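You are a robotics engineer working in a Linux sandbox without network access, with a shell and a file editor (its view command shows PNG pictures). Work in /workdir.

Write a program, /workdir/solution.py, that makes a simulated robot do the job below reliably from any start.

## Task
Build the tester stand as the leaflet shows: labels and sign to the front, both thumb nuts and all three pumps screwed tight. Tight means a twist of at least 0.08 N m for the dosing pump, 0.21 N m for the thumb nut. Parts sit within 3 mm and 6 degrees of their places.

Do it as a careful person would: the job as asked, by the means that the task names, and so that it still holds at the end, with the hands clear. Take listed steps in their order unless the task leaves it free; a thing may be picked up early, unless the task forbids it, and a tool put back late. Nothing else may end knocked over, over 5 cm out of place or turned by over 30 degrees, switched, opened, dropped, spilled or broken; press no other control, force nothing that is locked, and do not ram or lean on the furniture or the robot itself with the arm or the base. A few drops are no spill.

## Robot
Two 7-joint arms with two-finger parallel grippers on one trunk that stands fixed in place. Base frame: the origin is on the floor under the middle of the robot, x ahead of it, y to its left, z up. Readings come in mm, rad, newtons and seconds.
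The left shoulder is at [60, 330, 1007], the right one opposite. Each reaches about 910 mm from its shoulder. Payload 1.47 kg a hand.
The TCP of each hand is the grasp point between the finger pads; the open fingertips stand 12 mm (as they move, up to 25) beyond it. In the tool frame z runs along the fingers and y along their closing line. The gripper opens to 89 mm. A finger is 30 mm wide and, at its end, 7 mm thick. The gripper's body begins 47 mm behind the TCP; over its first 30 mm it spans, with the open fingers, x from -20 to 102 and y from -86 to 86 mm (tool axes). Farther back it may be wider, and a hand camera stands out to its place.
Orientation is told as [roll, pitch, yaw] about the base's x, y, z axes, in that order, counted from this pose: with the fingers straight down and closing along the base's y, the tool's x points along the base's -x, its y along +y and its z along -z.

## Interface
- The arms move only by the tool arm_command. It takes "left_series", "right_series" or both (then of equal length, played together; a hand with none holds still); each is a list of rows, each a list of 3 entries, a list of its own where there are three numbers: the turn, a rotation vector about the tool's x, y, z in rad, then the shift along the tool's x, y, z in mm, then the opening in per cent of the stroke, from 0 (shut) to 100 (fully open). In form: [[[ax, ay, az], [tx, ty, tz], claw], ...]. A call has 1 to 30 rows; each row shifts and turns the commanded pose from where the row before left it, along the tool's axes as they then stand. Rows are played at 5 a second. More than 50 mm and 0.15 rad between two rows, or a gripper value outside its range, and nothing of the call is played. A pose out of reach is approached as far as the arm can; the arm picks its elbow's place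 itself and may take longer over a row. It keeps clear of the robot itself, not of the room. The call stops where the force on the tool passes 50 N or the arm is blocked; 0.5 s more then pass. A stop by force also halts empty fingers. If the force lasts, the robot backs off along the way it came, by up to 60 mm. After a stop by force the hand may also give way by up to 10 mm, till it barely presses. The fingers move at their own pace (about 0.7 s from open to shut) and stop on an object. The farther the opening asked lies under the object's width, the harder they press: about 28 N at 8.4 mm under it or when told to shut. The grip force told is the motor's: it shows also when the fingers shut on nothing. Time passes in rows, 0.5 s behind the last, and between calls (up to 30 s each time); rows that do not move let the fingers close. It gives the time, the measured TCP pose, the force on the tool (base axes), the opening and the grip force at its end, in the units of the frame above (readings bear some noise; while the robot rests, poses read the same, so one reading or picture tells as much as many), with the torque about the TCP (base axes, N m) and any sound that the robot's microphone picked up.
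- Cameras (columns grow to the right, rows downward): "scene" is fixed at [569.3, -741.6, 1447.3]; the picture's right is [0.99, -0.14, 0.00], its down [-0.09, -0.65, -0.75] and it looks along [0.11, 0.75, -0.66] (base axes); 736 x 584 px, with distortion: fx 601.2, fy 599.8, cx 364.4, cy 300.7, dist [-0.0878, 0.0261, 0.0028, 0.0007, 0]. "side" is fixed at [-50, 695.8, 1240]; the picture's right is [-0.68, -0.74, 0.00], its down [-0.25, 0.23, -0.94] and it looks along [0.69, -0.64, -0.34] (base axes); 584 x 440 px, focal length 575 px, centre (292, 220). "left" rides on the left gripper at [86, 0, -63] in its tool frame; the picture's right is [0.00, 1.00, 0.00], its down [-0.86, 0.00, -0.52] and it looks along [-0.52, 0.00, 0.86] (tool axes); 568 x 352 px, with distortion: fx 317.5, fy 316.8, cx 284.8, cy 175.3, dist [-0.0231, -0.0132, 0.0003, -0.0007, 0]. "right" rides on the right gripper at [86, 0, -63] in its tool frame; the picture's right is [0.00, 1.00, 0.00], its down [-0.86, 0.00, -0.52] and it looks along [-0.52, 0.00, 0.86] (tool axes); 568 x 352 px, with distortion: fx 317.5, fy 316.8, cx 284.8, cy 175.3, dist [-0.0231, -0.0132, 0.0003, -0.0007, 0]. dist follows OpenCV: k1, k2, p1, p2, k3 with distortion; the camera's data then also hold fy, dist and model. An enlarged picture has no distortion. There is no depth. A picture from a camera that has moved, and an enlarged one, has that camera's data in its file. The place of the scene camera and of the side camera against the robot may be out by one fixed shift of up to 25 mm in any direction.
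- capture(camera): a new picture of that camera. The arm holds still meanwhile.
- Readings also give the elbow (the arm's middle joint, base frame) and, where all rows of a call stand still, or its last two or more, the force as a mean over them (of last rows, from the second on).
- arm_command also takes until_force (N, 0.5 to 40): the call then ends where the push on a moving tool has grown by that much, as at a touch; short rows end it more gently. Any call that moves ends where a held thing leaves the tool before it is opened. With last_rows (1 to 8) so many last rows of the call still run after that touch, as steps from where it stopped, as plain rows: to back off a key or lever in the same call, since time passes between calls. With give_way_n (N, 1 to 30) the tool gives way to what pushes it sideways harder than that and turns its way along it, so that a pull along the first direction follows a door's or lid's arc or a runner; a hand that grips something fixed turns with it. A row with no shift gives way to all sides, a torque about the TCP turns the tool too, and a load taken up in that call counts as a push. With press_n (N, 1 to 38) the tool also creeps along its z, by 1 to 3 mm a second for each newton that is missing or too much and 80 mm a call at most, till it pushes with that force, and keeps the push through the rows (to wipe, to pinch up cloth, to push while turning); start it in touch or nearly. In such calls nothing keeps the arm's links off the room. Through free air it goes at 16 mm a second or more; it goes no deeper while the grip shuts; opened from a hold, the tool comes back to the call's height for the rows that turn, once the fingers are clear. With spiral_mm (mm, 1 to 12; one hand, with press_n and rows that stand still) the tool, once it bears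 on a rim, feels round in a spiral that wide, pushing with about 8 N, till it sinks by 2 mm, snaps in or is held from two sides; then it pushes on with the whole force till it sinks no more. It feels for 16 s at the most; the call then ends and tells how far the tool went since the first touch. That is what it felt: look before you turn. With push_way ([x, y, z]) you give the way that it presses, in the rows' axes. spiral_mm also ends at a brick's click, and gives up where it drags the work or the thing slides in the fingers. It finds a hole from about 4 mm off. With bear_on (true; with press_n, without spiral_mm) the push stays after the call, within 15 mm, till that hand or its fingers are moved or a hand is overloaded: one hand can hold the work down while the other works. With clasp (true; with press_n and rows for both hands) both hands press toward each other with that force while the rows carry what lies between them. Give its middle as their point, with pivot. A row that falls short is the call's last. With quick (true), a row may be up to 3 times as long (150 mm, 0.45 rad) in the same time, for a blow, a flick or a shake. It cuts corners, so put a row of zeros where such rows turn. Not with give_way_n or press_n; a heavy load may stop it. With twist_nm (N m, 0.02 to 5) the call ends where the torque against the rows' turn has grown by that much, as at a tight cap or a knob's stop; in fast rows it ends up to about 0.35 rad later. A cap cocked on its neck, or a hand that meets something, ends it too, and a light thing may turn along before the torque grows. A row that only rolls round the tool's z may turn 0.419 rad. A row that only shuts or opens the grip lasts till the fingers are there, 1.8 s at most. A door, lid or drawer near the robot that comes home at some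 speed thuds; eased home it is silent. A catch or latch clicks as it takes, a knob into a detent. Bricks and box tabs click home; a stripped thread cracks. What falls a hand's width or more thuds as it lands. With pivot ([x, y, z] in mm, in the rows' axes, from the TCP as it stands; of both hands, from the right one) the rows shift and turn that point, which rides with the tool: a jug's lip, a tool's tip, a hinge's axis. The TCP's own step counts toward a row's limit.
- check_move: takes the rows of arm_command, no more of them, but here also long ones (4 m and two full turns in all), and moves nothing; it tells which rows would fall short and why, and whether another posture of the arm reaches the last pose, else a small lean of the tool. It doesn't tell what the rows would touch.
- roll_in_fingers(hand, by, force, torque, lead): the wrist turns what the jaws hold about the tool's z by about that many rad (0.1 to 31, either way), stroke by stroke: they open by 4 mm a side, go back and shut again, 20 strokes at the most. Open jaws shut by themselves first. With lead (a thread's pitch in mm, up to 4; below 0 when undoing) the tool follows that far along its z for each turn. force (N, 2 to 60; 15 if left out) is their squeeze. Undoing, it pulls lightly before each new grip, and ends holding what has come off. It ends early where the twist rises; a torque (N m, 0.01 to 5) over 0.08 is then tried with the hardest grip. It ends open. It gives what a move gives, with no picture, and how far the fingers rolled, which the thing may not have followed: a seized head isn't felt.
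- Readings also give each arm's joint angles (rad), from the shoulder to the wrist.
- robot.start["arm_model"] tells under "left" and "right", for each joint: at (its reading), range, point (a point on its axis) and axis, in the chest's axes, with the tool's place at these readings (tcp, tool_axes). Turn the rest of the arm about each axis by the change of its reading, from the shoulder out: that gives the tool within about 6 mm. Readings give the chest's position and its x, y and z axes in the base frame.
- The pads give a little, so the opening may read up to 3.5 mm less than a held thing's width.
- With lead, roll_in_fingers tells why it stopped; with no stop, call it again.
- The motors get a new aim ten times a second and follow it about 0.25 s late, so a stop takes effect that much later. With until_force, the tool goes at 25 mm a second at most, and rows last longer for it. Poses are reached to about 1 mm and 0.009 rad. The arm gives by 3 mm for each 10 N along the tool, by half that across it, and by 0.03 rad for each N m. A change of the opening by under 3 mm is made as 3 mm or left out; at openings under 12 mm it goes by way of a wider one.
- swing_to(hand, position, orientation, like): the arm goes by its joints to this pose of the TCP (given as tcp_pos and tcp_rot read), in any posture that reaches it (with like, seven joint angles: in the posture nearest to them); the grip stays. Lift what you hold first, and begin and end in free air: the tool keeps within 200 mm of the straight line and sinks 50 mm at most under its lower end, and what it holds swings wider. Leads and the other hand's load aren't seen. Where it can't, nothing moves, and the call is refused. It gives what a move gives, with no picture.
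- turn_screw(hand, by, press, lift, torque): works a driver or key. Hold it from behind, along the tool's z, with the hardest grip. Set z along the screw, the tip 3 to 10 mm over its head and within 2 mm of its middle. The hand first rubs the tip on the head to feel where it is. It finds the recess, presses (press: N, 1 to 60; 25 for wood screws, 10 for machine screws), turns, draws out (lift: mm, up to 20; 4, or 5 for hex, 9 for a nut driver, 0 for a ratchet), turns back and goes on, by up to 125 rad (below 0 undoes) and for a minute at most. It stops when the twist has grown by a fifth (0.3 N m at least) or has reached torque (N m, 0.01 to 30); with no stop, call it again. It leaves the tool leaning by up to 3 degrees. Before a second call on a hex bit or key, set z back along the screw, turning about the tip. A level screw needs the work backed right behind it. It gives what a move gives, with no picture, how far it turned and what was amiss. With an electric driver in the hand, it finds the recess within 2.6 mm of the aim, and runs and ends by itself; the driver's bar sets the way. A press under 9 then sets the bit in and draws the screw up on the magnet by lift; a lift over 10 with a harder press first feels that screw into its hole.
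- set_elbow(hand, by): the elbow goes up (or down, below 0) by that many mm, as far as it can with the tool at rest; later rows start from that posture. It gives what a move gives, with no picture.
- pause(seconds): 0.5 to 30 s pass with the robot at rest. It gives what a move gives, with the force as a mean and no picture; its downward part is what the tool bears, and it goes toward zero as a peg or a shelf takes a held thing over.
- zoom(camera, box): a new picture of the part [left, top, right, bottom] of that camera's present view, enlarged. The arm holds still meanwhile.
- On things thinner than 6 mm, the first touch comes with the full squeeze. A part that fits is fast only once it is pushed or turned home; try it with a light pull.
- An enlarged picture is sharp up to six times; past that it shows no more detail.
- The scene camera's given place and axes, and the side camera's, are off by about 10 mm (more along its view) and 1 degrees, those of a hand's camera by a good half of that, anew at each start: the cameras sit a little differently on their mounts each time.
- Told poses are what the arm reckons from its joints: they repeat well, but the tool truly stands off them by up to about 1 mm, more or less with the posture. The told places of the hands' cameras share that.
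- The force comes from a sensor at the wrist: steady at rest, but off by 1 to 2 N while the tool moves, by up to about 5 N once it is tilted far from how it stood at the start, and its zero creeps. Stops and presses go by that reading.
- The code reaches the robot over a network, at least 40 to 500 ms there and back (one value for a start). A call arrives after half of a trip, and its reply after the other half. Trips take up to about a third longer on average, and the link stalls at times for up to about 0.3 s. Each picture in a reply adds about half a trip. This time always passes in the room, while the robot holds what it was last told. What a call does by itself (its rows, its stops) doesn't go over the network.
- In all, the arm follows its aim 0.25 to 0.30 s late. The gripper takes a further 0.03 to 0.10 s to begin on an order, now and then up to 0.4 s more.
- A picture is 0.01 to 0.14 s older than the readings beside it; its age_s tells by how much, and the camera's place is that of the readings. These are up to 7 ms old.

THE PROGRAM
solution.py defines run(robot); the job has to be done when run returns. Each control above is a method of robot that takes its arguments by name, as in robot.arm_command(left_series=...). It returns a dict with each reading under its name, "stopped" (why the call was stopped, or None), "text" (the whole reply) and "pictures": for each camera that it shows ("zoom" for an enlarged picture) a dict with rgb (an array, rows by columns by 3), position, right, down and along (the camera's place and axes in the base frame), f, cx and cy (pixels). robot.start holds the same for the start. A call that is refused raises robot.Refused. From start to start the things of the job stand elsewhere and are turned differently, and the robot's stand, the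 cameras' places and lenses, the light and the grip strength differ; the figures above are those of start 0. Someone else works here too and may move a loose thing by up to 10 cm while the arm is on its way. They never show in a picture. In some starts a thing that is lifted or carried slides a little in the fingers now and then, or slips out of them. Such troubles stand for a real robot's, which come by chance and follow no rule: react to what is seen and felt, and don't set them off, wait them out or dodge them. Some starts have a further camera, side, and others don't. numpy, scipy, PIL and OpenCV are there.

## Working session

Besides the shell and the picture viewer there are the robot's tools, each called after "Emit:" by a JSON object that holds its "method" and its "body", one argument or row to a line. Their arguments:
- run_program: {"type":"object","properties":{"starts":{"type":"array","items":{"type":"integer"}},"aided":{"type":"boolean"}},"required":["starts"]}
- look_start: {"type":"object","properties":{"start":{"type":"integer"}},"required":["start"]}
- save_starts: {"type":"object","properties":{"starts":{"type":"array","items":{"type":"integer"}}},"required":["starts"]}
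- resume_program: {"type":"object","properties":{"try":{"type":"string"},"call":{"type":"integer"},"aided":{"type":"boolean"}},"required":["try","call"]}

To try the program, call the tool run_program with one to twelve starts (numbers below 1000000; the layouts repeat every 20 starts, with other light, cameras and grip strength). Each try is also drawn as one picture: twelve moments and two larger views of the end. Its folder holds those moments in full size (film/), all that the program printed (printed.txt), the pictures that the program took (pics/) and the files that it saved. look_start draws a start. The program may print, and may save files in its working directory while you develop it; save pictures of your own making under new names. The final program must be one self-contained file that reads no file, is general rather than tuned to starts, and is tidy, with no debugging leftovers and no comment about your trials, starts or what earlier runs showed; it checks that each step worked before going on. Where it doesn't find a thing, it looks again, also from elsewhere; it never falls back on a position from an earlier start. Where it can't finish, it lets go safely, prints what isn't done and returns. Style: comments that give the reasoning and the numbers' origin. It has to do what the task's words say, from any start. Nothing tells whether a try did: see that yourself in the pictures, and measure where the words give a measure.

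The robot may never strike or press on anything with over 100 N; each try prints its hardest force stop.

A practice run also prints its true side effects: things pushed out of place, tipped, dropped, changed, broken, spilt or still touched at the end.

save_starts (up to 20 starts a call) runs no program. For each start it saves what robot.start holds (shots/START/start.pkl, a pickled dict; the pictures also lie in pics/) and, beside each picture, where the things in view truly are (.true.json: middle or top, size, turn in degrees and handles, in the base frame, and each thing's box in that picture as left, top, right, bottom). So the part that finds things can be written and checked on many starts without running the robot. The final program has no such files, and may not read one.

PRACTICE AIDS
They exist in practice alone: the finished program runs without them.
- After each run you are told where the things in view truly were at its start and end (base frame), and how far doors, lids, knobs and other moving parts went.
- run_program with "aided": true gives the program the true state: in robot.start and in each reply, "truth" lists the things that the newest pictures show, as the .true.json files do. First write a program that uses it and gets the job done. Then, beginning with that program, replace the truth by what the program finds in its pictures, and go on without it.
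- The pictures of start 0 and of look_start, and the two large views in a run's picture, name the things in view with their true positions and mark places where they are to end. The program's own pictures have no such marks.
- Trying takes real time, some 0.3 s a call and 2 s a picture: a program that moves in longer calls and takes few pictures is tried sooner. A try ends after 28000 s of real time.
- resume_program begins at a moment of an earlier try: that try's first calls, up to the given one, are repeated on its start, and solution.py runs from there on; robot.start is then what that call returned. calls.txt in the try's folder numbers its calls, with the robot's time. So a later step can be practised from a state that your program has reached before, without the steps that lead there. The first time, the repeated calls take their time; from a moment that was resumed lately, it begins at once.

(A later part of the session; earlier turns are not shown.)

```bash
cd /workdir; cat src/g_job.py
```

```text
# --------------------------------------------------------------------------------------------
# The job
# --------------------------------------------------------------------------------------------

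TRIES = 10
FIT = 2.2               # mm by which the opening may miss a held part's width; a nut's corners make 1.6
SHORT = 3.0             # mm by which a part may miss its seat: the task's limit
APPROACH = 70.0         # height above a grip at which the tips clear the part and the camera has it in the middle


class Job(Scene):
    def __init__(self, robot):
        super().__init__(robot)
        self.flaws = []         # what is amiss but doesn't hold up the later steps

    # Choosing hand and grip

    def room(self, part, hand, grip, place):
        """The gap (mm) that a hand has when it comes down to this grip with the part at `place`.

        It is 0 if the arm can't get there or can't lift the part out of its seat.
        """
        tool, foot = place @ grip, grip.inv(part.foot)
        if tool.R[2, 2] > -0.4:     # not from above
            return 0.0
        if not (hand.manages(tool, part.play, foot) and hand.manages(tool.up(part.depth + 5), 3.5, foot)):
            return 0.0
        return self.clearances(hand, [tool.drawn(h) for h in (0, 25, 50)], part.opening, part, loaded=False).min()

    def spots(self, part):
        """Poses in which a part can be put aside: on its fixture, or where the bench's front has most room."""
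        others, body = [t for t in self.things() if t is not part], surface(part.solids, 8.0)
        points = at_height(grid((20, 20), (460, 20)) + vec(FRONT + 70, 0), self.bench)
        merits = np.min([t.distance(points + 10 * EZ) for t in others], 0).clip(0, 100)
        merits -= 0.05 * np.linalg.norm(points - part.place().p, axis=1)
        spots = [part.home @ Pose(R=rz(yaw)) for yaw in range(0, 360, part.refit)] if part.refit else []
        for _ in range(4):
            point = points[merits.argmax()]
            merits[np.linalg.norm(points - point, axis=1) < 110] = -np.inf
            for rest in part.rests:
                for yaw in range(0, 360, 45):
                    spot = Pose(point, rz(yaw)) @ rest.shifted(-rest(part.middle) * vec(1, 1, 0))
                    if spot(body)[:, 0].min() > FRONT + 15 and min(t.distance(spot(body)).min() for t in others) > 15:
                        spots.append(spot)
        return spots

    def plan(self, part, goals):
        """The next move on the shortest way to one of the goals: a hand, a grip, and the goal or a spot on the way; or None."""
        start = part.place()
        hands = sorted(self.hands, key=lambda h: np.linalg.norm(h.shoulder - start.p))
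        usual, odd = ([(hand, grip) for grip in grips for hand in hands if part.failures[hand, grip] < 2] for grips in part.holds)
        room = functools.lru_cache(maxsize=None)(lambda hold, place: self.room(part, *hold, place))

        def choices():
            """The ways to hold it where it is, in groups from the best to the worst."""
            if part.holder in self.hands:
                yield [(part.holder, part.pose.inv)]
                return
            for holds in (usual, odd):
                for gap in (5.0, 1.5, 0.8):
                    yield [hold for hold in holds if room(hold, start) > gap]

        places, spots = goals, None
        while places:
            for holds in choices():
                for place in places:
                    for hold in holds:
                        if room(hold, place) > 0.8:
                            return *hold, place
            onward = [hold for hold in usual + odd if any(room(hold, place) > 0.8 for place in places)]
            spots = self.spots(part) if spots is None else [spot for spot in spots if spot not in places]
            places = [spot for spot in spots if any(room(hold, spot) > 1.5 for hold in onward)]
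        return None

    def drag_plan(self, part):
        """A hand, its pose with the shut fingers on top of the part, and a free way of 50 mm toward the most room."""
        others, body = [t for t in self.things() if t is not part], part.place()(part.body)
        centre = body.mean(0)
        top = vec(*centre[:2], body[np.linalg.norm((body - centre)[:, :2], axis=1) < 12, 2].max())

        def gaps(points):
            return np.min([t.distance(points) for t in others], 0)

        ways = [rz(yaw) @ EX * 50 for yaw in range(0, 360, 15)]
        ways.sort(key=lambda way: -gaps(at_height((body + way)[:, :2], self.bench + 8)).clip(None, 40).mean())
        for way in ways:
            if (centre + way)[0] > FRONT + 45 and gaps(body + 2 * EZ + np.linspace(0.2, 1, 9)[:, None, None] * way).min() > -0.5:
                for lean, yaw, hand in itertools.product((0, -20, 20, -40), range(0, 360, 45), self.hands):
                    tool = Pose(top, hand_axes(yaw, lean)) @ Pose((0, 0, -tip_reach(0)))
                    poses = [tool.up(40)] + [tool.shifted(share * way) for share in np.linspace(0, 1, 5)]
                    if all(map(hand.reaches, poses)) and self.clearances(hand, poses, 0, part).min() > 2:
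                        return hand, tool, way
        raise Trouble("no hand can bring the %s from where it is to its place" % part.name)

    def drag(self, part):
        """Draw a part out of a place that is too tight for the fingers. The pads grip it better than the bench does."""
        part.failures.clear()
        try:
            hand, tool, way = self.drag_plan(part)
            note("drag", hand.name, tool, way)
            hand.opening = 0.0
            self.travel(hand, tool.up(40))
            if hand.feel(tool.up(-6)):
                hand.go(hand.pose.shifted(way), step=5.0, press_n=5.0, push_way=(hand.pose.R.T @ -EZ).tolist())
            hand.move(hand.pose.up(APPROACH), step=20.0)
        finally:
            part.lost = True

    def fetch(self, part, seats, above=0.0):
        """Get the part into a hand that can take it to a seat, setting it down on the way if need be. Gives that seat."""
        goals = [self.base.pose @ seat.up(above) for seat in seats]
        for _ in range(5):
            if part.lost:
                self.locate(part)
            move = self.plan(part, goals)
            if move is None and part.holder in self.hands:      # it can't be put down either, so it has to go in leaning
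                return seats[0]
            if move is None:
                self.drag(part)
                continue
            hand, grip, place = move
            note("plan", part.name, hand.name, "grip", grip, "tool", part.place() @ grip, "to", place, place @ grip)
            if part.holder is not hand:
                try:
                    self.pick(part, hand, grip)
                except Trouble:
                    part.failures[hand, grip] += 1
                    raise
            if place in goals:
                return seats[goals.index(place)]
            self.set_down(part, place)
        raise Trouble("the %s does not get any nearer to its place" % part.name)

    # Taking up and setting down

    def pick(self, part, hand, grip):
        part.holder, part.pose = None, part.place()
        hand.opening = STROKE       # out of the camera's way
        self.travel(hand, (part.pose @ grip).drawn(APPROACH))
        # It may have been moved since it was last seen.
        turns = np.linspace(-18, 18, 13) if part.period or part.pose.tilt > 45 else (0,)
        shots, others = [hand.look()], self.things()
        if not recognised(shots, part, others, self.bench, home_in(shots, part, part.pose, turns, others, span=4.5)):
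            part.lost = True
            raise Trouble("the %s is not where it was" % part.name)
        tool = part.pose @ grip
        hand.set_opening(part.opening)
        hand.move(tool.drawn(APPROACH - 15))
        if hand.feel(tool):
            part.lost = True
            raise Trouble("the fingers met something above the %s" % part.name)
        self.take_hold(hand, part, grip)
        if hand.feel(tool.up(part.depth + 8), 12.0):        # the stand would move at 15 N
            self.let_go(part, None, part.place())
            raise Trouble("the %s does not come free" % part.name)

    def take_hold(self, hand, part, grip):
        hand.idle = hand.moment[2]
        hand.set_opening(part.width - 12)       # 8.4 mm under the width gives the full squeeze
        if abs(hand.width - part.width) > FIT:
            part.lost = True
            raise Trouble("the fingers shut to %.1f mm on the %s" % (hand.width, part.name))
        hand.load, part.holder, part.pose = part, hand, grip.inv

    def align(self, shots):
        """Fit the stand to the first shot and the others to the stand: each arm errs by up to 1 mm with its posture."""
        def fitted():
            frees = [Free(self.base, "pose", (1.5, 1.5, 0.5, 0, 0, 0.4))]
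            frees += [Free(shot, "tool", (1.5, 1.5, 1.5, 0.2, 0.2, 0.2)) for shot in shots[1:]]
            return agreement(fit([(shot, thing) for shot in shots for thing in self.stand()], frees, self.things(), (4, 2, 2)))

        if not shots:
            raise Trouble("no hand gets to where it sees the stand")
        shots = [shot for shot in shots if in_view(shot, self.base, [])[1].mean() > 0.05]       # a leaning hand may look past it
        if not shots or fitted() > SURE:
            return
        # It is loose on the bench and may have been pushed, by up to 10 cm.
        near, kept = fitted(), self.base.pose
        turned = [Pose(kept.p, rz(yaw) @ kept.R) for yaw in np.linspace(-30, 30, 21)]
        search(shots, self.base, turned, grid((105, 3), (105, 3), (0, 1)), self.things(), blur=2.5)
        home_in(shots, self.base, self.base.pose, np.linspace(-2, 2, 5), self.things(), span=4.5)
        if fitted() < max(near + 0.1, SURE):
            self.base.pose = kept
            if near < 0.8 * SURE:
                raise Trouble("the stand can't be made out")

    def sight(self, part, closely):
        """Measure how a held part sits in the fingers, against the stand.

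        The pads fix all but its slide and its turn between them. Its own hand's picture tells little of
        depth, so in doubt the other hand looks too, and the part is searched for in case it has slid far.
        """
        hand, held, others = part.holder, part.pose, self.things()
        shots, spread = [hand.look()], (2, 0.2, 1.5, 0, part.sway, 0)
        self.align(shots)
        if not closely and refine(shots, part, others, spread, (8, 4, 2, 2)) > 0.75:
            return
        part.pose = held
        for yaw, slope, distance in ((20, 60, 290), (20, 72, 340), (50, 50, 340), (50, 35, 400)):
            if len(shots) == 1:
                shots += self.view(part.place()(part.middle) - EZ * part.depth / 2, yaw * hand.side, slope, distance)
        self.park(self.other(hand))
        self.align(shots)
        spread = (2, 0.3, 2, 0.2, max(part.sway, 1.0), 0.2)
        best, kept = refine(shots, part, others, spread, (5, 3, 2, 2)), part.pose
        # A little first, then as far as the pads, 36 mm long, can keep it. The wider search has to fit clearly better.
        for stages in (((14, 12, 1.5),), ((48, 36, 3.0), (4, 4.5, 1.5))):
            part.pose = held
            for angle, slide, step in stages:
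                leans = [Pose(R=ry(lean)) @ part.pose for lean in grid((angle, step * 4 / 3))[:, 0]]
                search(shots, part, leans, grid((slide, step), (0, 1), (slide, step)), others, blur=0.85 * step)
            share = refine(shots, part, others, spread)
            if share > best + 0.08 and recognised(shots, part, others, self.bench, share):
                best, kept = share, part.pose
        part.pose = kept
        if best < SURE:
            part.pose, part.misses = held, part.misses + 1
            raise Trouble("the %s does not look as it should in the fingers" % part.name)
        if np.linalg.norm(kept(part.corners) - held(part.corners), axis=1).max() > 12:      # the way has to be planned anew
            raise Trouble("the %s has slid in the fingers" % part.name)

    def let_go(self, part, holder, pose, rise=APPROACH):
        hand = part.holder
        hand.set_opening(part.opening)
        hand.load, part.holder, part.pose = None, holder, pose
        if rise:
            hand.move(hand.pose.drawn(rise), step=20.0)

    def set_down(self, part, spot):
        """Stand a held part on a spot. It may tip or roll when it is let go, so it has to be looked for afterwards."""
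        tool, at_home = spot @ part.pose.inv, np.allclose(spot.p, part.home.p)
        self.travel(part.holder, tool.up(25 + part.depth * at_home))
        if at_home:
            self.lower(part, self.base.pose.inv @ spot, tool.up(-5))
        else:
            part.holder.feel(tool.up(-5))
        self.let_go(part, None, spot)
        part.lost = True

    def put_aside(self, part):
        """Put a held part back into its fixture, or else wherever there is room."""
        spots = self.spots(part) or [part.home]
        self.set_down(part, max(spots, key=lambda spot: min(self.room(part, part.holder, part.pose.inv, spot), 1.5)))

    def height(self, part, seat):
        """How far a held part's foot is above where it is when the part sits in a seat."""
        return (part.place()(part.foot) - (self.base.pose @ seat)(part.foot))[2]

    def lower(self, part, seat, tool):
        """Bring a held part down into a seat, the tool toward this pose, and make sure that it has got there."""
        hand = part.holder
        hand.feel(tool)
        if self.height(part, seat) > part.rim / 2:      # it bears on a rim: the seats have 1 mm of play at most
            note("spiral", part.name, round(self.height(part, seat), 1))
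            hand.press(6.0, spiral_mm=3.0)
        short = self.height(part, seat)
        note("short", part.name, round(short, 1))
        if short > part.rim / 2:
            part.misses += 1
            raise Trouble("the %s stopped %.1f mm above its seat" % (part.name, short))

    def insert(self, part, seats, above=0.0):
        """Fetch a part and lower it into one of the seats, or onto a thread that takes `above` it. Gives the seat."""
        if part.holder in self.hands and part.misses % 3 == 2:      # a new grip may do what this one has twice failed in
            part.misses += 1
            self.put_aside(part)
        seat = self.fetch(part, seats, above)
        hand = part.holder

        def tool(height):
            return (self.base.pose @ seat @ part.pose.inv).up(above + height)

        self.travel(hand, tool(part.depth + 30))        # high enough for a part that has slid down in the fingers
        self.sight(part, closely=part.misses > 0)
        hand.settle(tool(part.depth + 3))
        self.lower(part, seat.up(above), tool(-3))
        return seat

    def recover(self, part):
        """After trouble: bring the hands up into free air, and note whether the part is still held."""
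< truncated lines 283-300 >
..." % part.name)

    def put_in(self, part, seats):
        seat = self.insert(part, seats)
        self.let_go(part, self.base, seat)
        self.check(part)

    def check(self, part):
        """Look at a part that has been let go, in doubt from more sides. It has to be where it was put."""
        seat, shots = part.pose, []
        for yaw in (0, 40, -40):
            shots += self.view(part.place()(part.middle), yaw, 55, 260)
            self.align(shots)
            others, spread = self.things(), (1.5, 1.5, 3, 2, part.play, 4 * (part.period > 0))
            part.lost = not recognised(shots, part, others, self.bench, refine(shots, part, others, spread, (5, 3, 2)))
            seen, part.pose = part.place(), seat
            off = np.linalg.norm((seen(part.middle) - part.place()(part.middle))[:2])
            rise = (seen(part.corners) - part.place()(part.corners))[:, 2].max()
            note("check", part.name, part.lost, round(off, 1), round(rise, 1), part.place().inv @ seen)
            if not part.lost and max(off, rise) < SHORT:
                break
        else:
            part.holder, part.pose = None, seen
            raise Trouble("the %s is not in its seat" % part.name)
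        if isinstance(part, Bottle):
            part.holder, part.pose = None, part.place()
            self.read_label(part, shots)
            if abs(wrap(part.pose.yaw - self.base.pose.yaw)) > 45:
                raise Trouble("the label of the %s is not to the front" % part.name)
            part.holder, part.pose = self.base, seat

    # Screwing

    def arc(self, hand, part, tool):
        """The widest span of the last joint (from, to) over which the open hand can turn round a part."""
        rolls = np.linspace(-ROLL_LIMIT + 3, ROLL_LIMIT - 3, 34)
        poses = [hand.eased(Pose(tool.p, rz(roll - hand.roll(tool)) @ tool.R)) for roll in rolls]
        free = np.r_[False, self.clearances(hand, poses, part.opening, part, loaded=False) > 1.0, False]
        changes = np.flatnonzero(np.diff(free)).reshape(-1, 2)
        if not len(changes):
            raise Trouble("there is no room to turn the %s" % part.name)
        first, end = max(changes, key=lambda c: c[1] - c[0])
        return rolls[first + (first > 0)], rolls[end - 1 - (end < len(rolls))]

    def take_straight(self, hand, part, seat, roll):
        """Take a part that sits on its thread along its axis, the last joint as near under `roll` as the part allows."""
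        thread = part.thread

        def tool():
            any_way = Pose((self.base.pose @ seat).p) @ part.grip((0, 0, thread.tips), part.place().yaw + thread.facet)
            back = thread.symmetry * math.floor((roll - hand.roll(any_way)) / thread.symmetry)
            return Pose(any_way.p, rz(back) @ any_way.R)

        hand.opening = part.opening
        if np.linalg.norm((hand.pose(hand.foot()) - tool().p)[:2]) < 5 and hand.pose.tilt < 5:
            hand.twist(hand.roll(hand.pose) - hand.roll(tool()), 23.0)
        else:
            self.travel(hand, tool().up(APPROACH))
            self.align([hand.look()])
        if thread.lift:
            hand.move(tool().up(thread.lift - 5))
            if hand.feel(tool()):
                raise Trouble("the fingers met something above the %s" % part.name)
        else:
            hand.move(tool())
        self.take_hold(hand, part, part.place().inv @ hand.pose)

    def screwing_hand(self, part, seat):
        tool = Pose((self.base.pose @ seat).p) @ part.grip((0, 0, part.thread.tips), 180)
        hand = min(self.hands, key=lambda h: (h.load is not part, h.stretch(tool) + 3 * (h in self.parked)))
        return hand, *self.arc(hand, part, tool)

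    def nozzle(self, pump):
        """Measure the yaw of a pump on its bottle.

        It is black against black when seen end on, or from behind with the tray beyond it. A yaw far from
        where the hand has left it needs a second view.
        """
        put, shots, side = pump.pose, [], -1 if pump.pose.p[1] > 0 else 1
        for way in sorted((75 * side, -75 * side, 0), key=lambda way: abs(wrap(way - put.yaw, 180)) < 40):
            shots += self.view(pump.place()((0, 0, 34)), way, 45, 180)
            if shots:
                self.align(shots)
                share = home_in(shots, pump, put, np.arange(-180, 180, 4), self.things(), span=1.5)
                yaw, pump.pose = pump.pose.yaw, put
                note("nozzle", round(yaw, 1), round(share, 2))
                if share > SURE and (abs(wrap(yaw - put.yaw)) < 15 or len(shots) > 1):
                    pump.pose = Pose(put.p, rz(yaw))
                    return yaw
        raise Trouble("the nozzle of the %s can't be made out" % pump.name)

    def leave_on_thread(self, part, seat, height, rise):
        self.let_go(part, self.base, Pose(seat.up(height).p, rz(part.place().yaw - self.base.pose.yaw)), rise)

    def face_front(self, pump, seat):
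        """Turn a loose pump on its neck till the nozzle points to the front: it comes tight after two full turns."""
        thread, (hand, low, high) = pump.thread, self.screwing_hand(pump, seat)
        for _ in range(4):
            yaw = self.nozzle(pump) - 1.5       # tightening takes it that much farther
            if abs(yaw) < 3:
                return
            self.take_straight(hand, pump, seat, min((yaw + thread.symmetry) / 2, high))
            down, roll = hand.pose, hand.roll(hand.pose)
            fast = hand.feel(down.up(4), 6.0)       # lifted, or its thread would take while it is turned
            if not fast:
                hand.twist(np.clip(yaw, roll - high, roll - low), thread.pace)
            self.lower(pump, seat.up(thread.start), Pose(down.p, hand.pose.R))
            self.leave_on_thread(pump, seat, thread.start, APPROACH)
            if fast:
                return

    def unscrew(self, pump, seat):
        """Undo a pump, and an eighth of a turn more, so that it rests loose on its neck."""
        thread, (hand, low, high) = pump.thread, self.screwing_hand(pump, seat)
        left = thread.length + 45
        while left > 1:
            self.take_straight(hand, pump, seat, low + thread.symmetry)
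            stroke = min(left, thread.span, high - hand.roll(hand.pose))
            hand.twist(-stroke, thread.pace, press_n=2.0)       # the light push makes the hand follow it up
            left -= stroke
            self.leave_on_thread(pump, seat, thread.start * max(1 - left / thread.length, 0), thread.lift)

    def stroke(self, hand, thread, end, first):
        """Turn a held part till the last joint is at `end`, pressing lightly. True once it is tight."""
        wait = 4 * first        # the thread takes only under a push, which has to build up
        while hand.roll(hand.pose) > end + 5:
            stopped = hand.twist(hand.roll(hand.pose) - end, thread.pace, wait, press_n=4.0, twist_nm=thread.snug)
            wait = 0
            if stopped and "torque grew" not in stopped:
                raise Trouble("the %s hand stopped: %s" % (hand.name, stopped))
            if stopped:
                # The stop may be a jolt. A tight thread keeps up its torque through further small steps.
                torques = [0.0, 0.0]
                while len(torques) < 10 and torques[-2] < thread.tight and hand.roll(hand.pose) > end - 3:
                    hand.twist(2.3, 2.3)
                    torques = sorted(torques + [hand.moment[2] - hand.idle])
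                if torques[-2] > thread.enough:
                    return True
        return False

    def screw(self, part, seat):
        """Screw a part tight that sits on its thread, held or not, and let go of it."""
        thread, (hand, low, high) = part.thread, self.screwing_hand(part, seat)
        turned = 0.0
        while turned < 1.6 * thread.length:
            if not hand.load:
                self.take_straight(hand, part, seat, high + 2)
            before, tight = hand.roll(hand.pose), False
            try:
                if not turned:
                    hand.press(4.0)
                tight = self.stroke(hand, thread, max(low, before - thread.span), first=not turned)
            finally:        # whatever happens, the hand must not rise with it: it would lift the stand
                turned += before - hand.roll(hand.pose)
                rest = 0.0 if tight else thread.start * max(1 - turned / thread.length, 0)
                note("stroke", part.name, self.base.pose.inv @ part.place(), round(turned), tight)
                self.leave_on_thread(part, seat, rest, APPROACH if tight else thread.lift)
            if tight:
                note("TIGHT", part.name, "turned", round(turned), "yaw", round(part.pose.yaw))
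                return self.check(part)
        part.holder, part.pose, part.lost = None, part.place(), True        # it can't be on its thread: look how it lies
        raise Trouble("the %s does not come tight" % part.name)

    def fit_nut(self, nut, seats):
        if nut.holder is not self.base:     # else an earlier try got it onto its thread
            seat = self.insert(nut, seats, nut.thread.start)
            if nut.pose.tilt > 1.5:         # it has to be taken straight to be turned
                self.let_go(nut, self.base, seat.up(nut.thread.start))
        if nut.holder is self.base:
            self.check(nut)
        self.screw(nut, seats[0])

    def fit_pump(self, pump, seats):
        if pump.holder is not self.base:
            seat = self.insert(pump, seats, pump.thread.start)
            self.let_go(pump, self.base, seat.up(pump.thread.start))
        self.check(pump)
        for tries_left in reversed(range(6)):
            self.face_front(pump, seats[0])
            self.screw(pump, seats[0])
            if abs(self.nozzle(pump)) < 5:      # the task's 6 degrees, less the measure's error
                return
            if tries_left:      # its thread took late
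                self.unscrew(pump, seats[0])
        self.flaws.append("a pump's nozzle points %.0f degrees off the front" % abs(pump.pose.yaw))

    # The sign

    def slot_in(self, sign, seat):
        """The slot is only 0.6 mm wider and longer than the sign, so a corner goes in first and finds the end."""
        self.fetch(sign, [seat])
        hand = sign.holder

        def tool(x, y, height, lean):
            """With the corner this far from its place, and the bottom edge rising from it by `lean` degrees."""
            corner = Pose(sign.foot)
            return self.base.pose @ seat @ corner @ Pose((x, y, height), rx(lean)) @ corner.inv @ sign.pose.inv

        self.travel(hand, tool(0, 4, 32, 3))
        self.sight(sign, closely=True)
        for x in (0, 1.5, -1.5, 3, -3):
            hand.move(tool(x, 4, 20, 3), step=10.0)
            if not hand.feel(tool(x, 4, 11, 3), 3.0):
                break
        else:
            raise Trouble("the corner of the sign does not find the slot")
        hand.move(tool(x, -1, 11, 3), step=2.0)
        hand.feel(tool(0, -1, -3, 1), 3.0)
        short = self.height(sign, seat)
        note("short", sign.name, x, round(short, 1))
        if short > SHORT:
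            raise Trouble("the sign stopped %.1f mm above its seat" % short)
        self.let_go(sign, self.base, seat)

    def set_upright(self, sign, seat):
        """Nudge the sign upright. Where its foot has slid across the slot's play, it leans with its middle 5 mm off.

        A finger brings it to just short of upright, from where it sinks against the other wall. That may
        jolt its foot across again, so it is measured after each nudge.
        """
        sign.holder, sign.pose, gap = self.base, seat, 14.0      # leaning, its top is 10 mm off
        astride = self.base.pose @ seat @ sign.grip((0, 37, 171), 90, -50)
        hand = min(self.hands, key=lambda h: h.stretch(astride))
        hand.opening = 2 * gap + sign.width
        self.travel(hand, astride.up(40))
        hand.move(astride, step=10.0)
        for short in (1.0, 1.5, 0.5, 0.0, 2.0, -0.5) * 3:       # varied by the arm's error
            hand.play([hand.pose] * 10)
            leans = [seat @ Pose(R=ry(lean)) for lean in np.linspace(-4, 4, 33)]
            off = standing_out(hand.look(), sign, leans)(sign.middle)[0] - seat.p[0]
            note("lean", round(off, 1))
            if abs(off) < SHORT - 1.2:      # the measure is good to about a millimetre
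                break
            way = self.base.pose.R[:, 0] * -np.sign(off)
            hand.move(astride.shifted(way * (gap - short)), step=1.0)
            hand.move(astride, step=3.0)
        hand.move(astride.up(APPROACH), step=20.0)

    def fit_sign(self, sign, seat):
        if sign.lost or np.linalg.norm(sign.place().p - (self.base.pose @ seat).p) > 2 * SHORT or sign.holder in self.hands:
            self.slot_in(sign, seat)
        self.set_upright(sign, seat)
        self.check(sign)

    def steps(self):
        """The leaflet's steps in their order: the part, what is done with it, and where."""
        yield self.tray, self.put_in, [Pose((RECESS, 0, FLOOR), rz(yaw)) for yaw in (0, 180)]
        # The nearest bottle first, so that none is carried over another.
        for colour in sorted(POCKETS, key=lambda c: np.linalg.norm(self.bottles[c].pose.p - self.base.pose.p)):
            yield self.bottles[colour], self.put_in, [Pose((ROW, POCKETS[colour], FLOOR))]
        yield self.plate, self.put_in, [Pose((ROW, 0, SHOULDER), rz(yaw)) for yaw in (0, 180)]
        yaws = sorted(range(-180, 180, 30), key=abs)
        for nut, y in zip(sorted(self.nuts, key=lambda n: n.place().p[1]), STUDS):
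            yield nut, self.fit_nut, [Pose((ROW, y, SHOULDER + 5), rz(yaw)) for yaw in yaws]
        for pump, y in zip(sorted(self.pumps, key=lambda p: p.place().p[1]), sorted(POCKETS.values())):
            yield pump, self.fit_pump, [Pose((ROW, y, FLOOR + NECK_TOP - 11), rz(yaw)) for yaw in yaws]
        yield self.sign, self.fit_sign, Pose((SLOT, 0, FLOOR))

    def withdraw(self):
        """Put aside what a hand still holds, and take both hands out of the way."""
        for hand in sorted(self.hands, key=lambda h: not h.load):
            try:
                if hand.load:
                    self.put_aside(hand.load)
                self.park(hand)
            except (Trouble, hand.robot.Refused) as trouble:
                print("the %s hand is not out of the way: %s" % (hand.name, trouble))


def run(robot):
    job, steps = Job(robot), None
    try:
        job.survey()
        steps = list(job.steps())
        while steps:
            job.persist(*steps[0])
            steps.pop(0)
        print("All parts are in, but %s." % "; ".join(job.flaws) if job.flaws else "The stand is built.")
    except (Trouble, Hopeless, robot.Refused) as trouble:
        # Later steps build on earlier ones, so none is taken out of turn.
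        print("Given up: %s. Not done: %s." % (trouble, ", ".join(step[0].name for step in steps) if steps else "every step"))
    job.withdraw()
```

```bash
cd /workdir; sed -n 278,303p src/g_job.py
```

```text
        self.lower(part, seat.up(above), tool(-3))
        return seat

    def recover(self, part):
        """After trouble: bring the hands up into free air, and note whether the part is still held."""
        for hand in self.hands:
            if hand not in self.parked:
                hand.check_load()
                if not hand.load and hand.opening < part.opening:
                    hand.set_opening(part.opening)
                if hand.pose(hand.foot())[2] < self.bench + 170:
                    hand.go(hand.pose.up(part.depth + 10) if hand.load else hand.pose.drawn(APPROACH), step=15.0)
                hand.check_load()

    def persist(self, part, step, *arguments):
        """Do a step of the leaflet, looking afresh and trying again when something goes wrong."""
        for _ in range(TRIES):
            try:
                return step(part, *arguments)
            except Trouble as trouble:
                print("trouble:", trouble)
                self.recover(part)
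        raise Hopeless("the %s could not be fitted" % part.name)

    def put_in(self, part, seats):
        seat = self.insert(part, seats)
```

```bash
cd /workdir; cat src/e_find.py
```

```text
# --------------------------------------------------------------------------------------------
# Finding parts in pictures
# --------------------------------------------------------------------------------------------

CELL = 3.0                                                  # mm to a cell of the top view
TOP_VIEW = np.stack(np.meshgrid(np.arange(497, 870, CELL), np.arange(-630, 631, CELL), indexing="ij"), -1)
SURE = 0.5              # share of a part's expected edges that must be found for it to count as seen
PLAIN = 0.85            # above this share the edges alone are proof
FILLED = 0.55           # under it, this share of the part's surface has to show its colour too; gloss pales some


def at_height(xy, z):
    return np.concatenate([xy, np.full(xy.shape[:-1] + (1,), float(z))], -1)


def covered(shot, things):
    """Mask of the pixels that these things take up in a shot."""
    mask = np.zeros(shot.rgb.shape[:2], np.uint8)
    for thing in things:
        for solid in thing.solids:
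            corners = (solid.lo + solid.hi) / 2 + (solid.hi - solid.lo + 2) / 2 * grid(*[(1, 1)] * 3)
            seen = shot.camera.inv(thing.place(shot)(corners))
            if seen[:, 2].min() > 5:
                cv2.fillConvexPoly(mask, cv2.convexHull(np.clip(shot.pixels(seen), -5e3, 5e3).astype(np.int32)), 1)
    return mask > 0


def above_bench(shot, tone, others, bench, quantile=0.5):
    """For each pixel, how far it lies above the bench in a tone. Where nothing is known to stand, most is bare."""
    tones = tone(cv2.GaussianBlur(shot.rgb, (0, 0), 1.0)).astype(np.float32)
    uv = shot.project(at_height(TOP_VIEW[4::4, ::4], bench))
    uv = uv[shot.within(uv)]
    bare = uv[sample(covered(shot, others + [fingers(shot)]).astype(np.uint8), uv) == 0]
    return tones - np.quantile(sample(tones, bare) if len(bare) > 20 else tones, quantile)


def likeness(shot, part, others, bench):
    """For each pixel, from 0 to 1, how much it has the part's colour."""
    above = above_bench(shot, part.tone, others, bench)
    margin = np.minimum(above - part.contrast[0], part.contrast[1] - above)
    if part.tone is dark:       # so are shadows and the wooden fixtures, but they keep the bench's warm hue
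        margin = np.minimum(margin, above_bench(shot, cool, others, bench, 0.3) - 0.08)
    return np.clip(margin / 0.15 + 0.5, 0, 1).astype(np.float32)


def slide(view, mask):
    return cv2.filter2D(view, -1, mask, borderType=cv2.BORDER_CONSTANT)


def candidates(shots, part, stances, others, bench):
    """Poses at which the part's colour fills its cross-sections and ends round them, the best first.

    A stance is a pose that gives the height and the axes. The pictures are laid out as top views at
    three heights within the part, and its cross-sections at these heights are slid over them.
    """
    layers = []
    for shot in shots:
        free = ~covered(shot, [fingers(shot)] + [o for o in others if o.tone is part.tone])
        layers.append(np.dstack([likeness(shot, part, others, bench) * free, free]).astype(np.float32))
    own, body, found = Thing(part.name, [s for s in part.solids if s.own]), part.body, []
    for stance in stances:
        radius = np.linalg.norm((body @ stance.R.T)[:, :2], axis=1).max()
        heights = np.quantile((body @ stance.R.T)[:, 2], [0.2, 0.5, 0.8])
        views = np.zeros((3,) + TOP_VIEW.shape, np.float32)
        for view, height in zip(views, heights):
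            for shot, layer in zip(shots, layers):
                uv = shot.project(at_height(TOP_VIEW, stance.p[2] + height))
                view += sample(layer, uv) * shot.within(uv)[..., None]
        cells = grid((radius + 10, CELL), (radius + 10, CELL))
        side = math.isqrt(len(cells))
        own.pose = Pose(R=stance.R)
        gaps = np.array([own.distance(at_height(cells, height)).reshape(side, side) for height in heights])
        masks = np.dstack(list(gaps < 1) + [np.abs(gaps.min(0) - 7) < 3]).astype(np.float32)
        best, best_yaw = np.zeros(TOP_VIEW.shape[:2]), np.zeros(TOP_VIEW.shape[:2])
        for yaw in yaws_to_try(part, stance)[0]:
            turned = cv2.warpAffine(masks, cv2.getRotationMatrix2D((side // 2, side // 2), yaw, 1), (side, side))
            *cores, halo = cv2.split(turned)
            inside = sum(slide(view, core) for view, core in zip(views, cores))
            around = slide(views.mean(0), halo)
            score = inside[..., 0] / np.maximum(inside[..., 1], 0.7 * np.sum(cores))
            score -= 0.6 * around[..., 0] / np.maximum(around[..., 1], 0.3 * halo.sum())
            best_yaw[score > best], best = yaw, np.maximum(best, score)
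        for _ in range(4):
            cell = np.unravel_index(best.argmax(), best.shape)
            if best[cell] > 0.2:
                found.append((best[cell], Pose(vec(*TOP_VIEW[cell], stance.p[2]), rz(best_yaw[cell]) @ stance.R)))
            best[np.linalg.norm(TOP_VIEW - TOP_VIEW[cell], axis=-1) < 25] = 0
    return sorted(found, key=lambda f: -f[0])


def yaws_to_try(part, stance):
    """Yaws for the search by colour, and further turns from the best of those for the search by edges."""
    period = part.period if stance.tilt < 45 else 360
    length = np.abs(stance.R @ (part.hi - part.lo))[:2].max()
    if length > 80:
        return np.arange(-period / 2, period / 2, 5.0), np.linspace(-5, 5, 7)
    return [0.0], np.arange(-period / 2, period / 2, period / 20) if period else [0.0]


def surface(solids, spacing):
    """Points all over the faces of solids, about `spacing` apart."""
    out = []
    for solid in solids:
        axes = [np.linspace(a, b, math.ceil((b - a) / spacing) + 1) for a, b in zip(solid.lo, solid.hi)]
        points = np.stack(np.meshgrid(*axes), -1).reshape(-1, 3)
        points = points[Box(*zip(solid.lo, solid.hi)).distance(points) > -1e-6]
        if isinstance(solid, Rod):
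            way = (points - solid.mid)[:, :2]
            points[:, :2] = solid.mid[:2] + unit(way) * np.abs(way).max(1, keepdims=True)
        out.append(points)
    return np.concatenate(out)


def refine(shots, part, others, spread=(3, 3, 0, 0, 0, 4), reaches=(3, 2, 2)):
    """Fit the part's pose to its edges, from where it is thought to be. Gives the share of edges found."""
    return agreement(fit([(s, part) for s in shots], [Free(part, "pose", spread)], others, reaches))


def home_in(shots, part, pose, turns, others, span=7.5):
    """Search the edges within `span` mm of a pose and at these turns from it, then fit."""
    poses = [Pose(pose.p, rz(yaw) @ pose.R) for yaw in turns]
    search(shots, part, poses, grid((span, 1.5), (span, 1.5), (0, 1)), others)
    return refine(shots, part, others)


def find(shots, part, others, bench):
    """The pose of a part that stands as it was laid out, or None if it isn't seen."""
    best, best_pose = 0.0, None
    for fill, pose in candidates(shots, part, [Pose((0, 0, bench + part.fixture))], others, bench):
        if fill + 1 < best:
            break
        share = home_in(shots, part, pose, yaws_to_try(part, pose)[1], others)
        if share > SURE and overlap(part, part.pose, others) < 0.2 and fill + share > best:
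            best, best_pose = fill + share, part.pose
    return best_pose


def overlap(part, pose, others):
    """The share of a part's surface that would lie inside other things."""
    return sum((other.distance(pose(part.body)) < -3).mean() for other in others if other is not part)


def silhouette(shot, part, others, bench):
    """Mask of what has the part's colour, with labels, holes and glare spots filled in."""
    alike = [other for other in others if other.tone is part.tone and other is not part]
    mask = likeness(shot, part, others, bench) + part.glare(shot.rgb) > 0.5
    mask = (mask & ~covered(shot, alike + [fingers(shot)])).astype(np.uint8)
    return cv2.drawContours(mask, cv2.findContours(mask, cv2.RETR_EXTERNAL, cv2.CHAIN_APPROX_SIMPLE)[0], -1, 1, cv2.FILLED)


def in_view(shot, part, others):
    """The pixels of the points on a part's surface, and which of these the shot shows."""
    body = part.place(shot)(part.body)
    uv = shot.project(body)
    return uv, shot.within(uv) & ~hidden(shot, body, [other for other in others if other is not part] + [fingers(shot)])


def filling(shots, part, others, bench):
    """The share of the part, as far as it is in view, that has its colour."""
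    values = [np.zeros(3)]
    for shot in shots:
        uv, seen = in_view(shot, part, others)
        mask = cv2.dilate(silhouette(shot, part, others, bench), np.ones((5, 5)))       # its border counts as inside
        values.append(sample(mask.astype(np.float32), uv[seen]))
    return float(np.concatenate(values).mean())


def recognised(shots, part, others, bench, share):
    """Whether a part is where a fit that found this share of its edges has put it. Edges may fit clutter by chance."""
    return share > PLAIN or (share > SURE and filling(shots, part, others, bench) > FILLED)


def straying(shot, part, middle, others, bench):
    """For each pixel, how far (mm, 15 at most) it lies outside the part's colour; 2 at most where that may be hidden."""
    mask, distance = silhouette(shot, part, others, bench), np.linalg.norm(middle - shot.camera.p)
    outside = np.minimum(cv2.distanceTransform(1 - mask, cv2.DIST_L2, 3) * distance / shot.focal[0], 15)
    uv = np.stack(np.meshgrid(np.arange(2, shot.size[0], 4), np.arange(2, shot.size[1], 4)), -1)
    behind = hidden(shot, shot.camera.p + (distance - 25) * shot.rays(uv).reshape(-1, 3), others + [fingers(shot)])
    behind = cv2.resize(behind.reshape(uv.shape[:2]).astype(np.uint8), mask.shape[::-1])
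    return np.where(behind, np.minimum(outside, 2), outside).astype(np.float32)


def tumble(shots, maps, part, middle, stance, bench, count):
    """Poses near a point that keep the part within its colour, the best first: level in a stance, or (None) anyhow.

    Many poses start in random attitudes; each tries ever smaller random steps and keeps those that are better.
    """
    chance, each, tries = np.random.default_rng(1), np.arange(count), 10
    points = chance.permutation(part.body)[:120] - part.middle
    radius, free = np.linalg.norm(points, axis=1).max(), vec(1, 1, 1) if stance is None else EZ
    places = middle + chance.normal(size=(count, 3)) * 0.2 * radius
    axes = turn(chance.normal(size=(count, 3)) * 9 * free) @ (stance or Pose()).R
    for size in np.geomspace(0.3 * radius, 0.4, 36):
        steps = chance.normal(size=(count, tries, 6)) * size * (np.arange(tries) > 0)[:, None]
        places = places[:, None] + 0.5 * steps[..., :3]
        axes = turn(steps[..., 3:].reshape(-1, 3) * free / radius).reshape(count, tries, 3, 3) @ axes[:, None]
        cloud = places[:, :, None] + points @ axes.swapaxes(-1, -2)
        costs = np.maximum(bench - cloud[..., 2], 0) + sum(sample(m, shot.project(cloud)) for shot, m in zip(shots, maps))
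        best = costs.mean(-1).argmin(1)
        places, axes, costs = places[each, best], axes[each, best], costs.mean(-1)[each, best]
    return [Pose(places[k] - axes[k] @ part.middle, axes[k]) for k in np.argsort(costs)]


def ground(points, others, bench):
    """The height of what is under each point. A point that is deep in a thing is taken to be beside it."""
    heights = np.full(len(points), bench)
    for other in others:
        local = other.place().inv(points)
        for solid in other.bulk if other.place().R[2, 2] > 0.95 else []:
            above = local[:, 2] - solid.hi[2]
            over = (solid.distance(at_height(local[:, :2], solid.hi[2] - 1)) < 0) & (above > -14)
            heights[over] = np.maximum(heights, points[:, 2] - above)[over]
    return heights


def settled(part, others, bench):
    """The pose in which a part would come to rest from where it is, without sliding.

    Its centre sinks as far as it can while no point goes under what is below it: for small tilts, a linear program.
    A tilt has to gain 2 mm to a radian, so that round things don't roll for nothing.
    """
    pose, body = part.pose, surface([s for s in part.solids if s.own], 3.4)     # closer than the base's walls are thick
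    for limit in (0.3, 0.2, 0.1, 0.03):
        points, centre = pose(body), pose(part.centre)
        (x, y, _), gaps = (points - centre).T, points[:, 2] - ground(points, others, bench)
        near = gaps < gaps.min() + 2 * limit * np.hypot(x, y).max()
        rise, *tilts = linprog([1, 2, 2, 2, 2], -np.stack([x * 0 + 1, y, -x, -y, x], 1)[near], gaps[near],
                               bounds=[(None, None)] + [(0, limit)] * 4).x
        tip = turn(vec(tilts[0] - tilts[2], tilts[1] - tilts[3], 0))
        pose = Pose(centre + tip @ (pose.p - centre) + rise * EZ, tip @ pose.R)
    return pose


def plausible(shots, part, others, bench):
    """Whether a part lies on something (a fit may be 8 mm off in depth), not inside it, and in view.

    Where little of it would show, clutter passes for it; of three shots, more than one has to show it.
    """
    body = part.pose(part.body)
    gaps = [body[:, 2].min() - bench] + [other.distance(body).min() for other in others if other is not part]
    return (gaps[0] > -8 and min(gaps) < 8 and overlap(part, part.pose, others) < 0.2
            and sum(in_view(shot, part, others)[1].mean() for shot in shots) > 0.6 * (len(shots) - 1))


def find_fallen(shots, part, rough, others, bench):
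    """The pose of a part that lies anyhow near a rough one, or None if it isn't seen there."""
    middle, best, best_pose = rough(part.middle), 0.0, None
    maps = [straying(shot, part, middle, others, bench) for shot in shots]
    level = [tumble(shots, maps, part, middle, stance, bench, 16)[0] for stance in part.stances]
    askew = []
    for pose in tumble(shots, maps, part, middle, None, bench, 64):
        if len(askew) < 3 and all(pose.R[:, 2] @ other.R[:, 2] < 0.94 for other in askew):
            askew.append(pose)
    for pose, free in [(pose, False) for pose in level] + [(pose, True) for pose in level + askew + [rough]]:
        # A block looks the same from both faces, and is taken to lie the right way up.
        part.pose = pose @ Pose(2 * part.middle, ry(180)) if part.period == 180 and pose.R[2, 2] < 0 else pose
        for resting in (False, True) if free else (True,):
            if resting:
                for reaches in ((8, 5), (3, 2, 2)):
                    part.pose = settled(part, others, bench)
                    share = refine(shots, part, others, (5, 5, 0.3, 0.3, 0.3, 10), reaches)
            else:
                share = refine(shots, part, others, (5, 5, 8, 10, 10, 10), (8, 5, 3, 2, 2))
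            if not plausible(shots, part, others, bench) or not recognised(shots, part, others, bench, share):
                continue
            # More freedom always fits a little better, and a pose is less likely the farther it is from rest.
            unrest = np.linalg.norm(settled(part, others, bench)(part.body) - part.pose(part.body), axis=1).mean()
            merit = share + filling(shots, part, others, bench) - overlap(part, part.pose, others)
            merit -= min(unrest, 6) / 30 + 0.05 * (not resting)
            note("cand", part.name, resting, "share %.2f unrest %.1f merit %.2f" % (share, unrest, merit), part.pose, np.round(part.pose.R[:, 2], 1))
            if merit > best:
                best, best_pose = merit, part.pose
    if best_pose is not None and not part.period:       # a round part's turn isn't seen: level its y, where it is gripped
        x, y, z = best_pose.R[:, 2]
        return Pose(best_pose.p, rz(math.degrees(math.atan2(y, x))) @ ry(math.degrees(math.acos(np.clip(z, -1, 1)))))
    return best_pose


def standing_out(shot, part, poses):
    """The pose at which the part's outline holds the most of its colour, against a band round it."""
    tone, free, kept = part.tone(shot.rgb), ~covered(shot, [fingers(shot)]), part.pose
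    contrasts = []
    for part.pose in poses:
        mask = covered(shot, [part]).astype(np.uint8)
        core, band = cv2.erode(mask, np.ones((5, 5))), cv2.dilate(mask, np.ones((9, 9))) - mask
        contrasts.append(tone[free & (core > 0)].mean() - tone[free & (band > 0)].mean())
    part.pose = kept
    return poses[np.argmax(contrasts)]


def find_fingers(hand, shots):
    """Shift the camera's mount, which may be 15 mm off its told place, till the fingers fit the pictures."""
    seen = fingers(shots[0])
    search(shots, seen, [Pose()], grid((15, 1.5), (12, 1.5), (20, 2)), [])
    hand.mount = hand.mount.shifted(-seen.pose.p)
    fit([(s, fingers(s)) for s in shots], [Free(hand, "mount", (9, 9, 9, 0, 0, 0))], [], (3, 2, 2))


def calibrate(hand, shots, base, others):
    """Fit the camera's mount and the base's pose to views of the base from several sides, and to the fingers."""
    rough, outlines = base.pose, []
    for shot in shots:
        # Each view is matched on its own first: a mount that is off by a degree moves the base by 5 mm,
        # which is more than the distance between its many parallel edges.
        home_in([shot], base, rough, np.linspace(-3, 3, 7), others, span=12)
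        free = Free(base, "pose", (4, 4, 6, 1, 1, 2))
        views = fit([(shot, base), (shot, fingers(shot))], [free], others, (3, 2, 2))
        outlines += views if agreement(views) > SURE else []
    base.pose = rough
    frees = [Free(hand, "mount", (5, 5, 5, 1, 1, 1)), Free(base, "pose", (9, 9, 9, 0, 0, 3))]
    if outlines:
        solve(outlines, frees, (30, 15, 8, 4, 2))
    pairs = [(shot, thing) for shot in shots for thing in (base, fingers(shot))]
    frees += [Free(shot, "tool", (0.5, 0.5, 0.5, 0.1, 0.1, 0.1)) for shot in shots]     # the arm's error in each posture
    return agreement([o for o in fit(pairs, frees, others, (2, 1.5, 1.5)) if o.thing is base])


def face_label(shots, bottle, others, bench):
    """Turn a bottle's model by quarter turns till its label is on the side that lacks the bottle's colour.

    In the bottle's tone a label lies below the bench and a bare side 0.3 or more above it, but both
    grow pale when seen at a slant. Gives False if the pictures show neither the label nor three bare sides.
    """
    mid, half = (bottle.label.lo + bottle.label.hi) / 2, (bottle.label.hi - bottle.label.lo) / 2
    patch, sides = mid + 0.7 * half * grid((0, 1), (1, 0.25), (1, 0.25)), [bottle.pose @ Pose(R=rz(90 * k)) for k in range(4)]
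    tones, squarest = np.full(4, np.nan), np.full(4, 0.25)
    for shot in shots:
        above, around = above_bench(shot, bottle.tone, others, bench), [o for o in others if o is not bottle] + [fingers(shot)]
        for k, side in enumerate(sides):
            facing, uv = unit(shot.camera.p - side(mid)) @ -side.R[:, 0], shot.project(side(patch))
            seen = shot.within(uv) & ~hidden(shot, side(patch), around)
            if facing > squarest[k] and seen.mean() > 0.4:
                tones[k], squarest[k] = np.median(sample(above, uv[seen])), facing
    choices = np.flatnonzero(tones < 0.05 if (tones < 0.05).any() else ~(tones > 0.25))
    if len(choices) == 1:
        bottle.pose = sides[choices[0]]
    return len(choices) == 1
```

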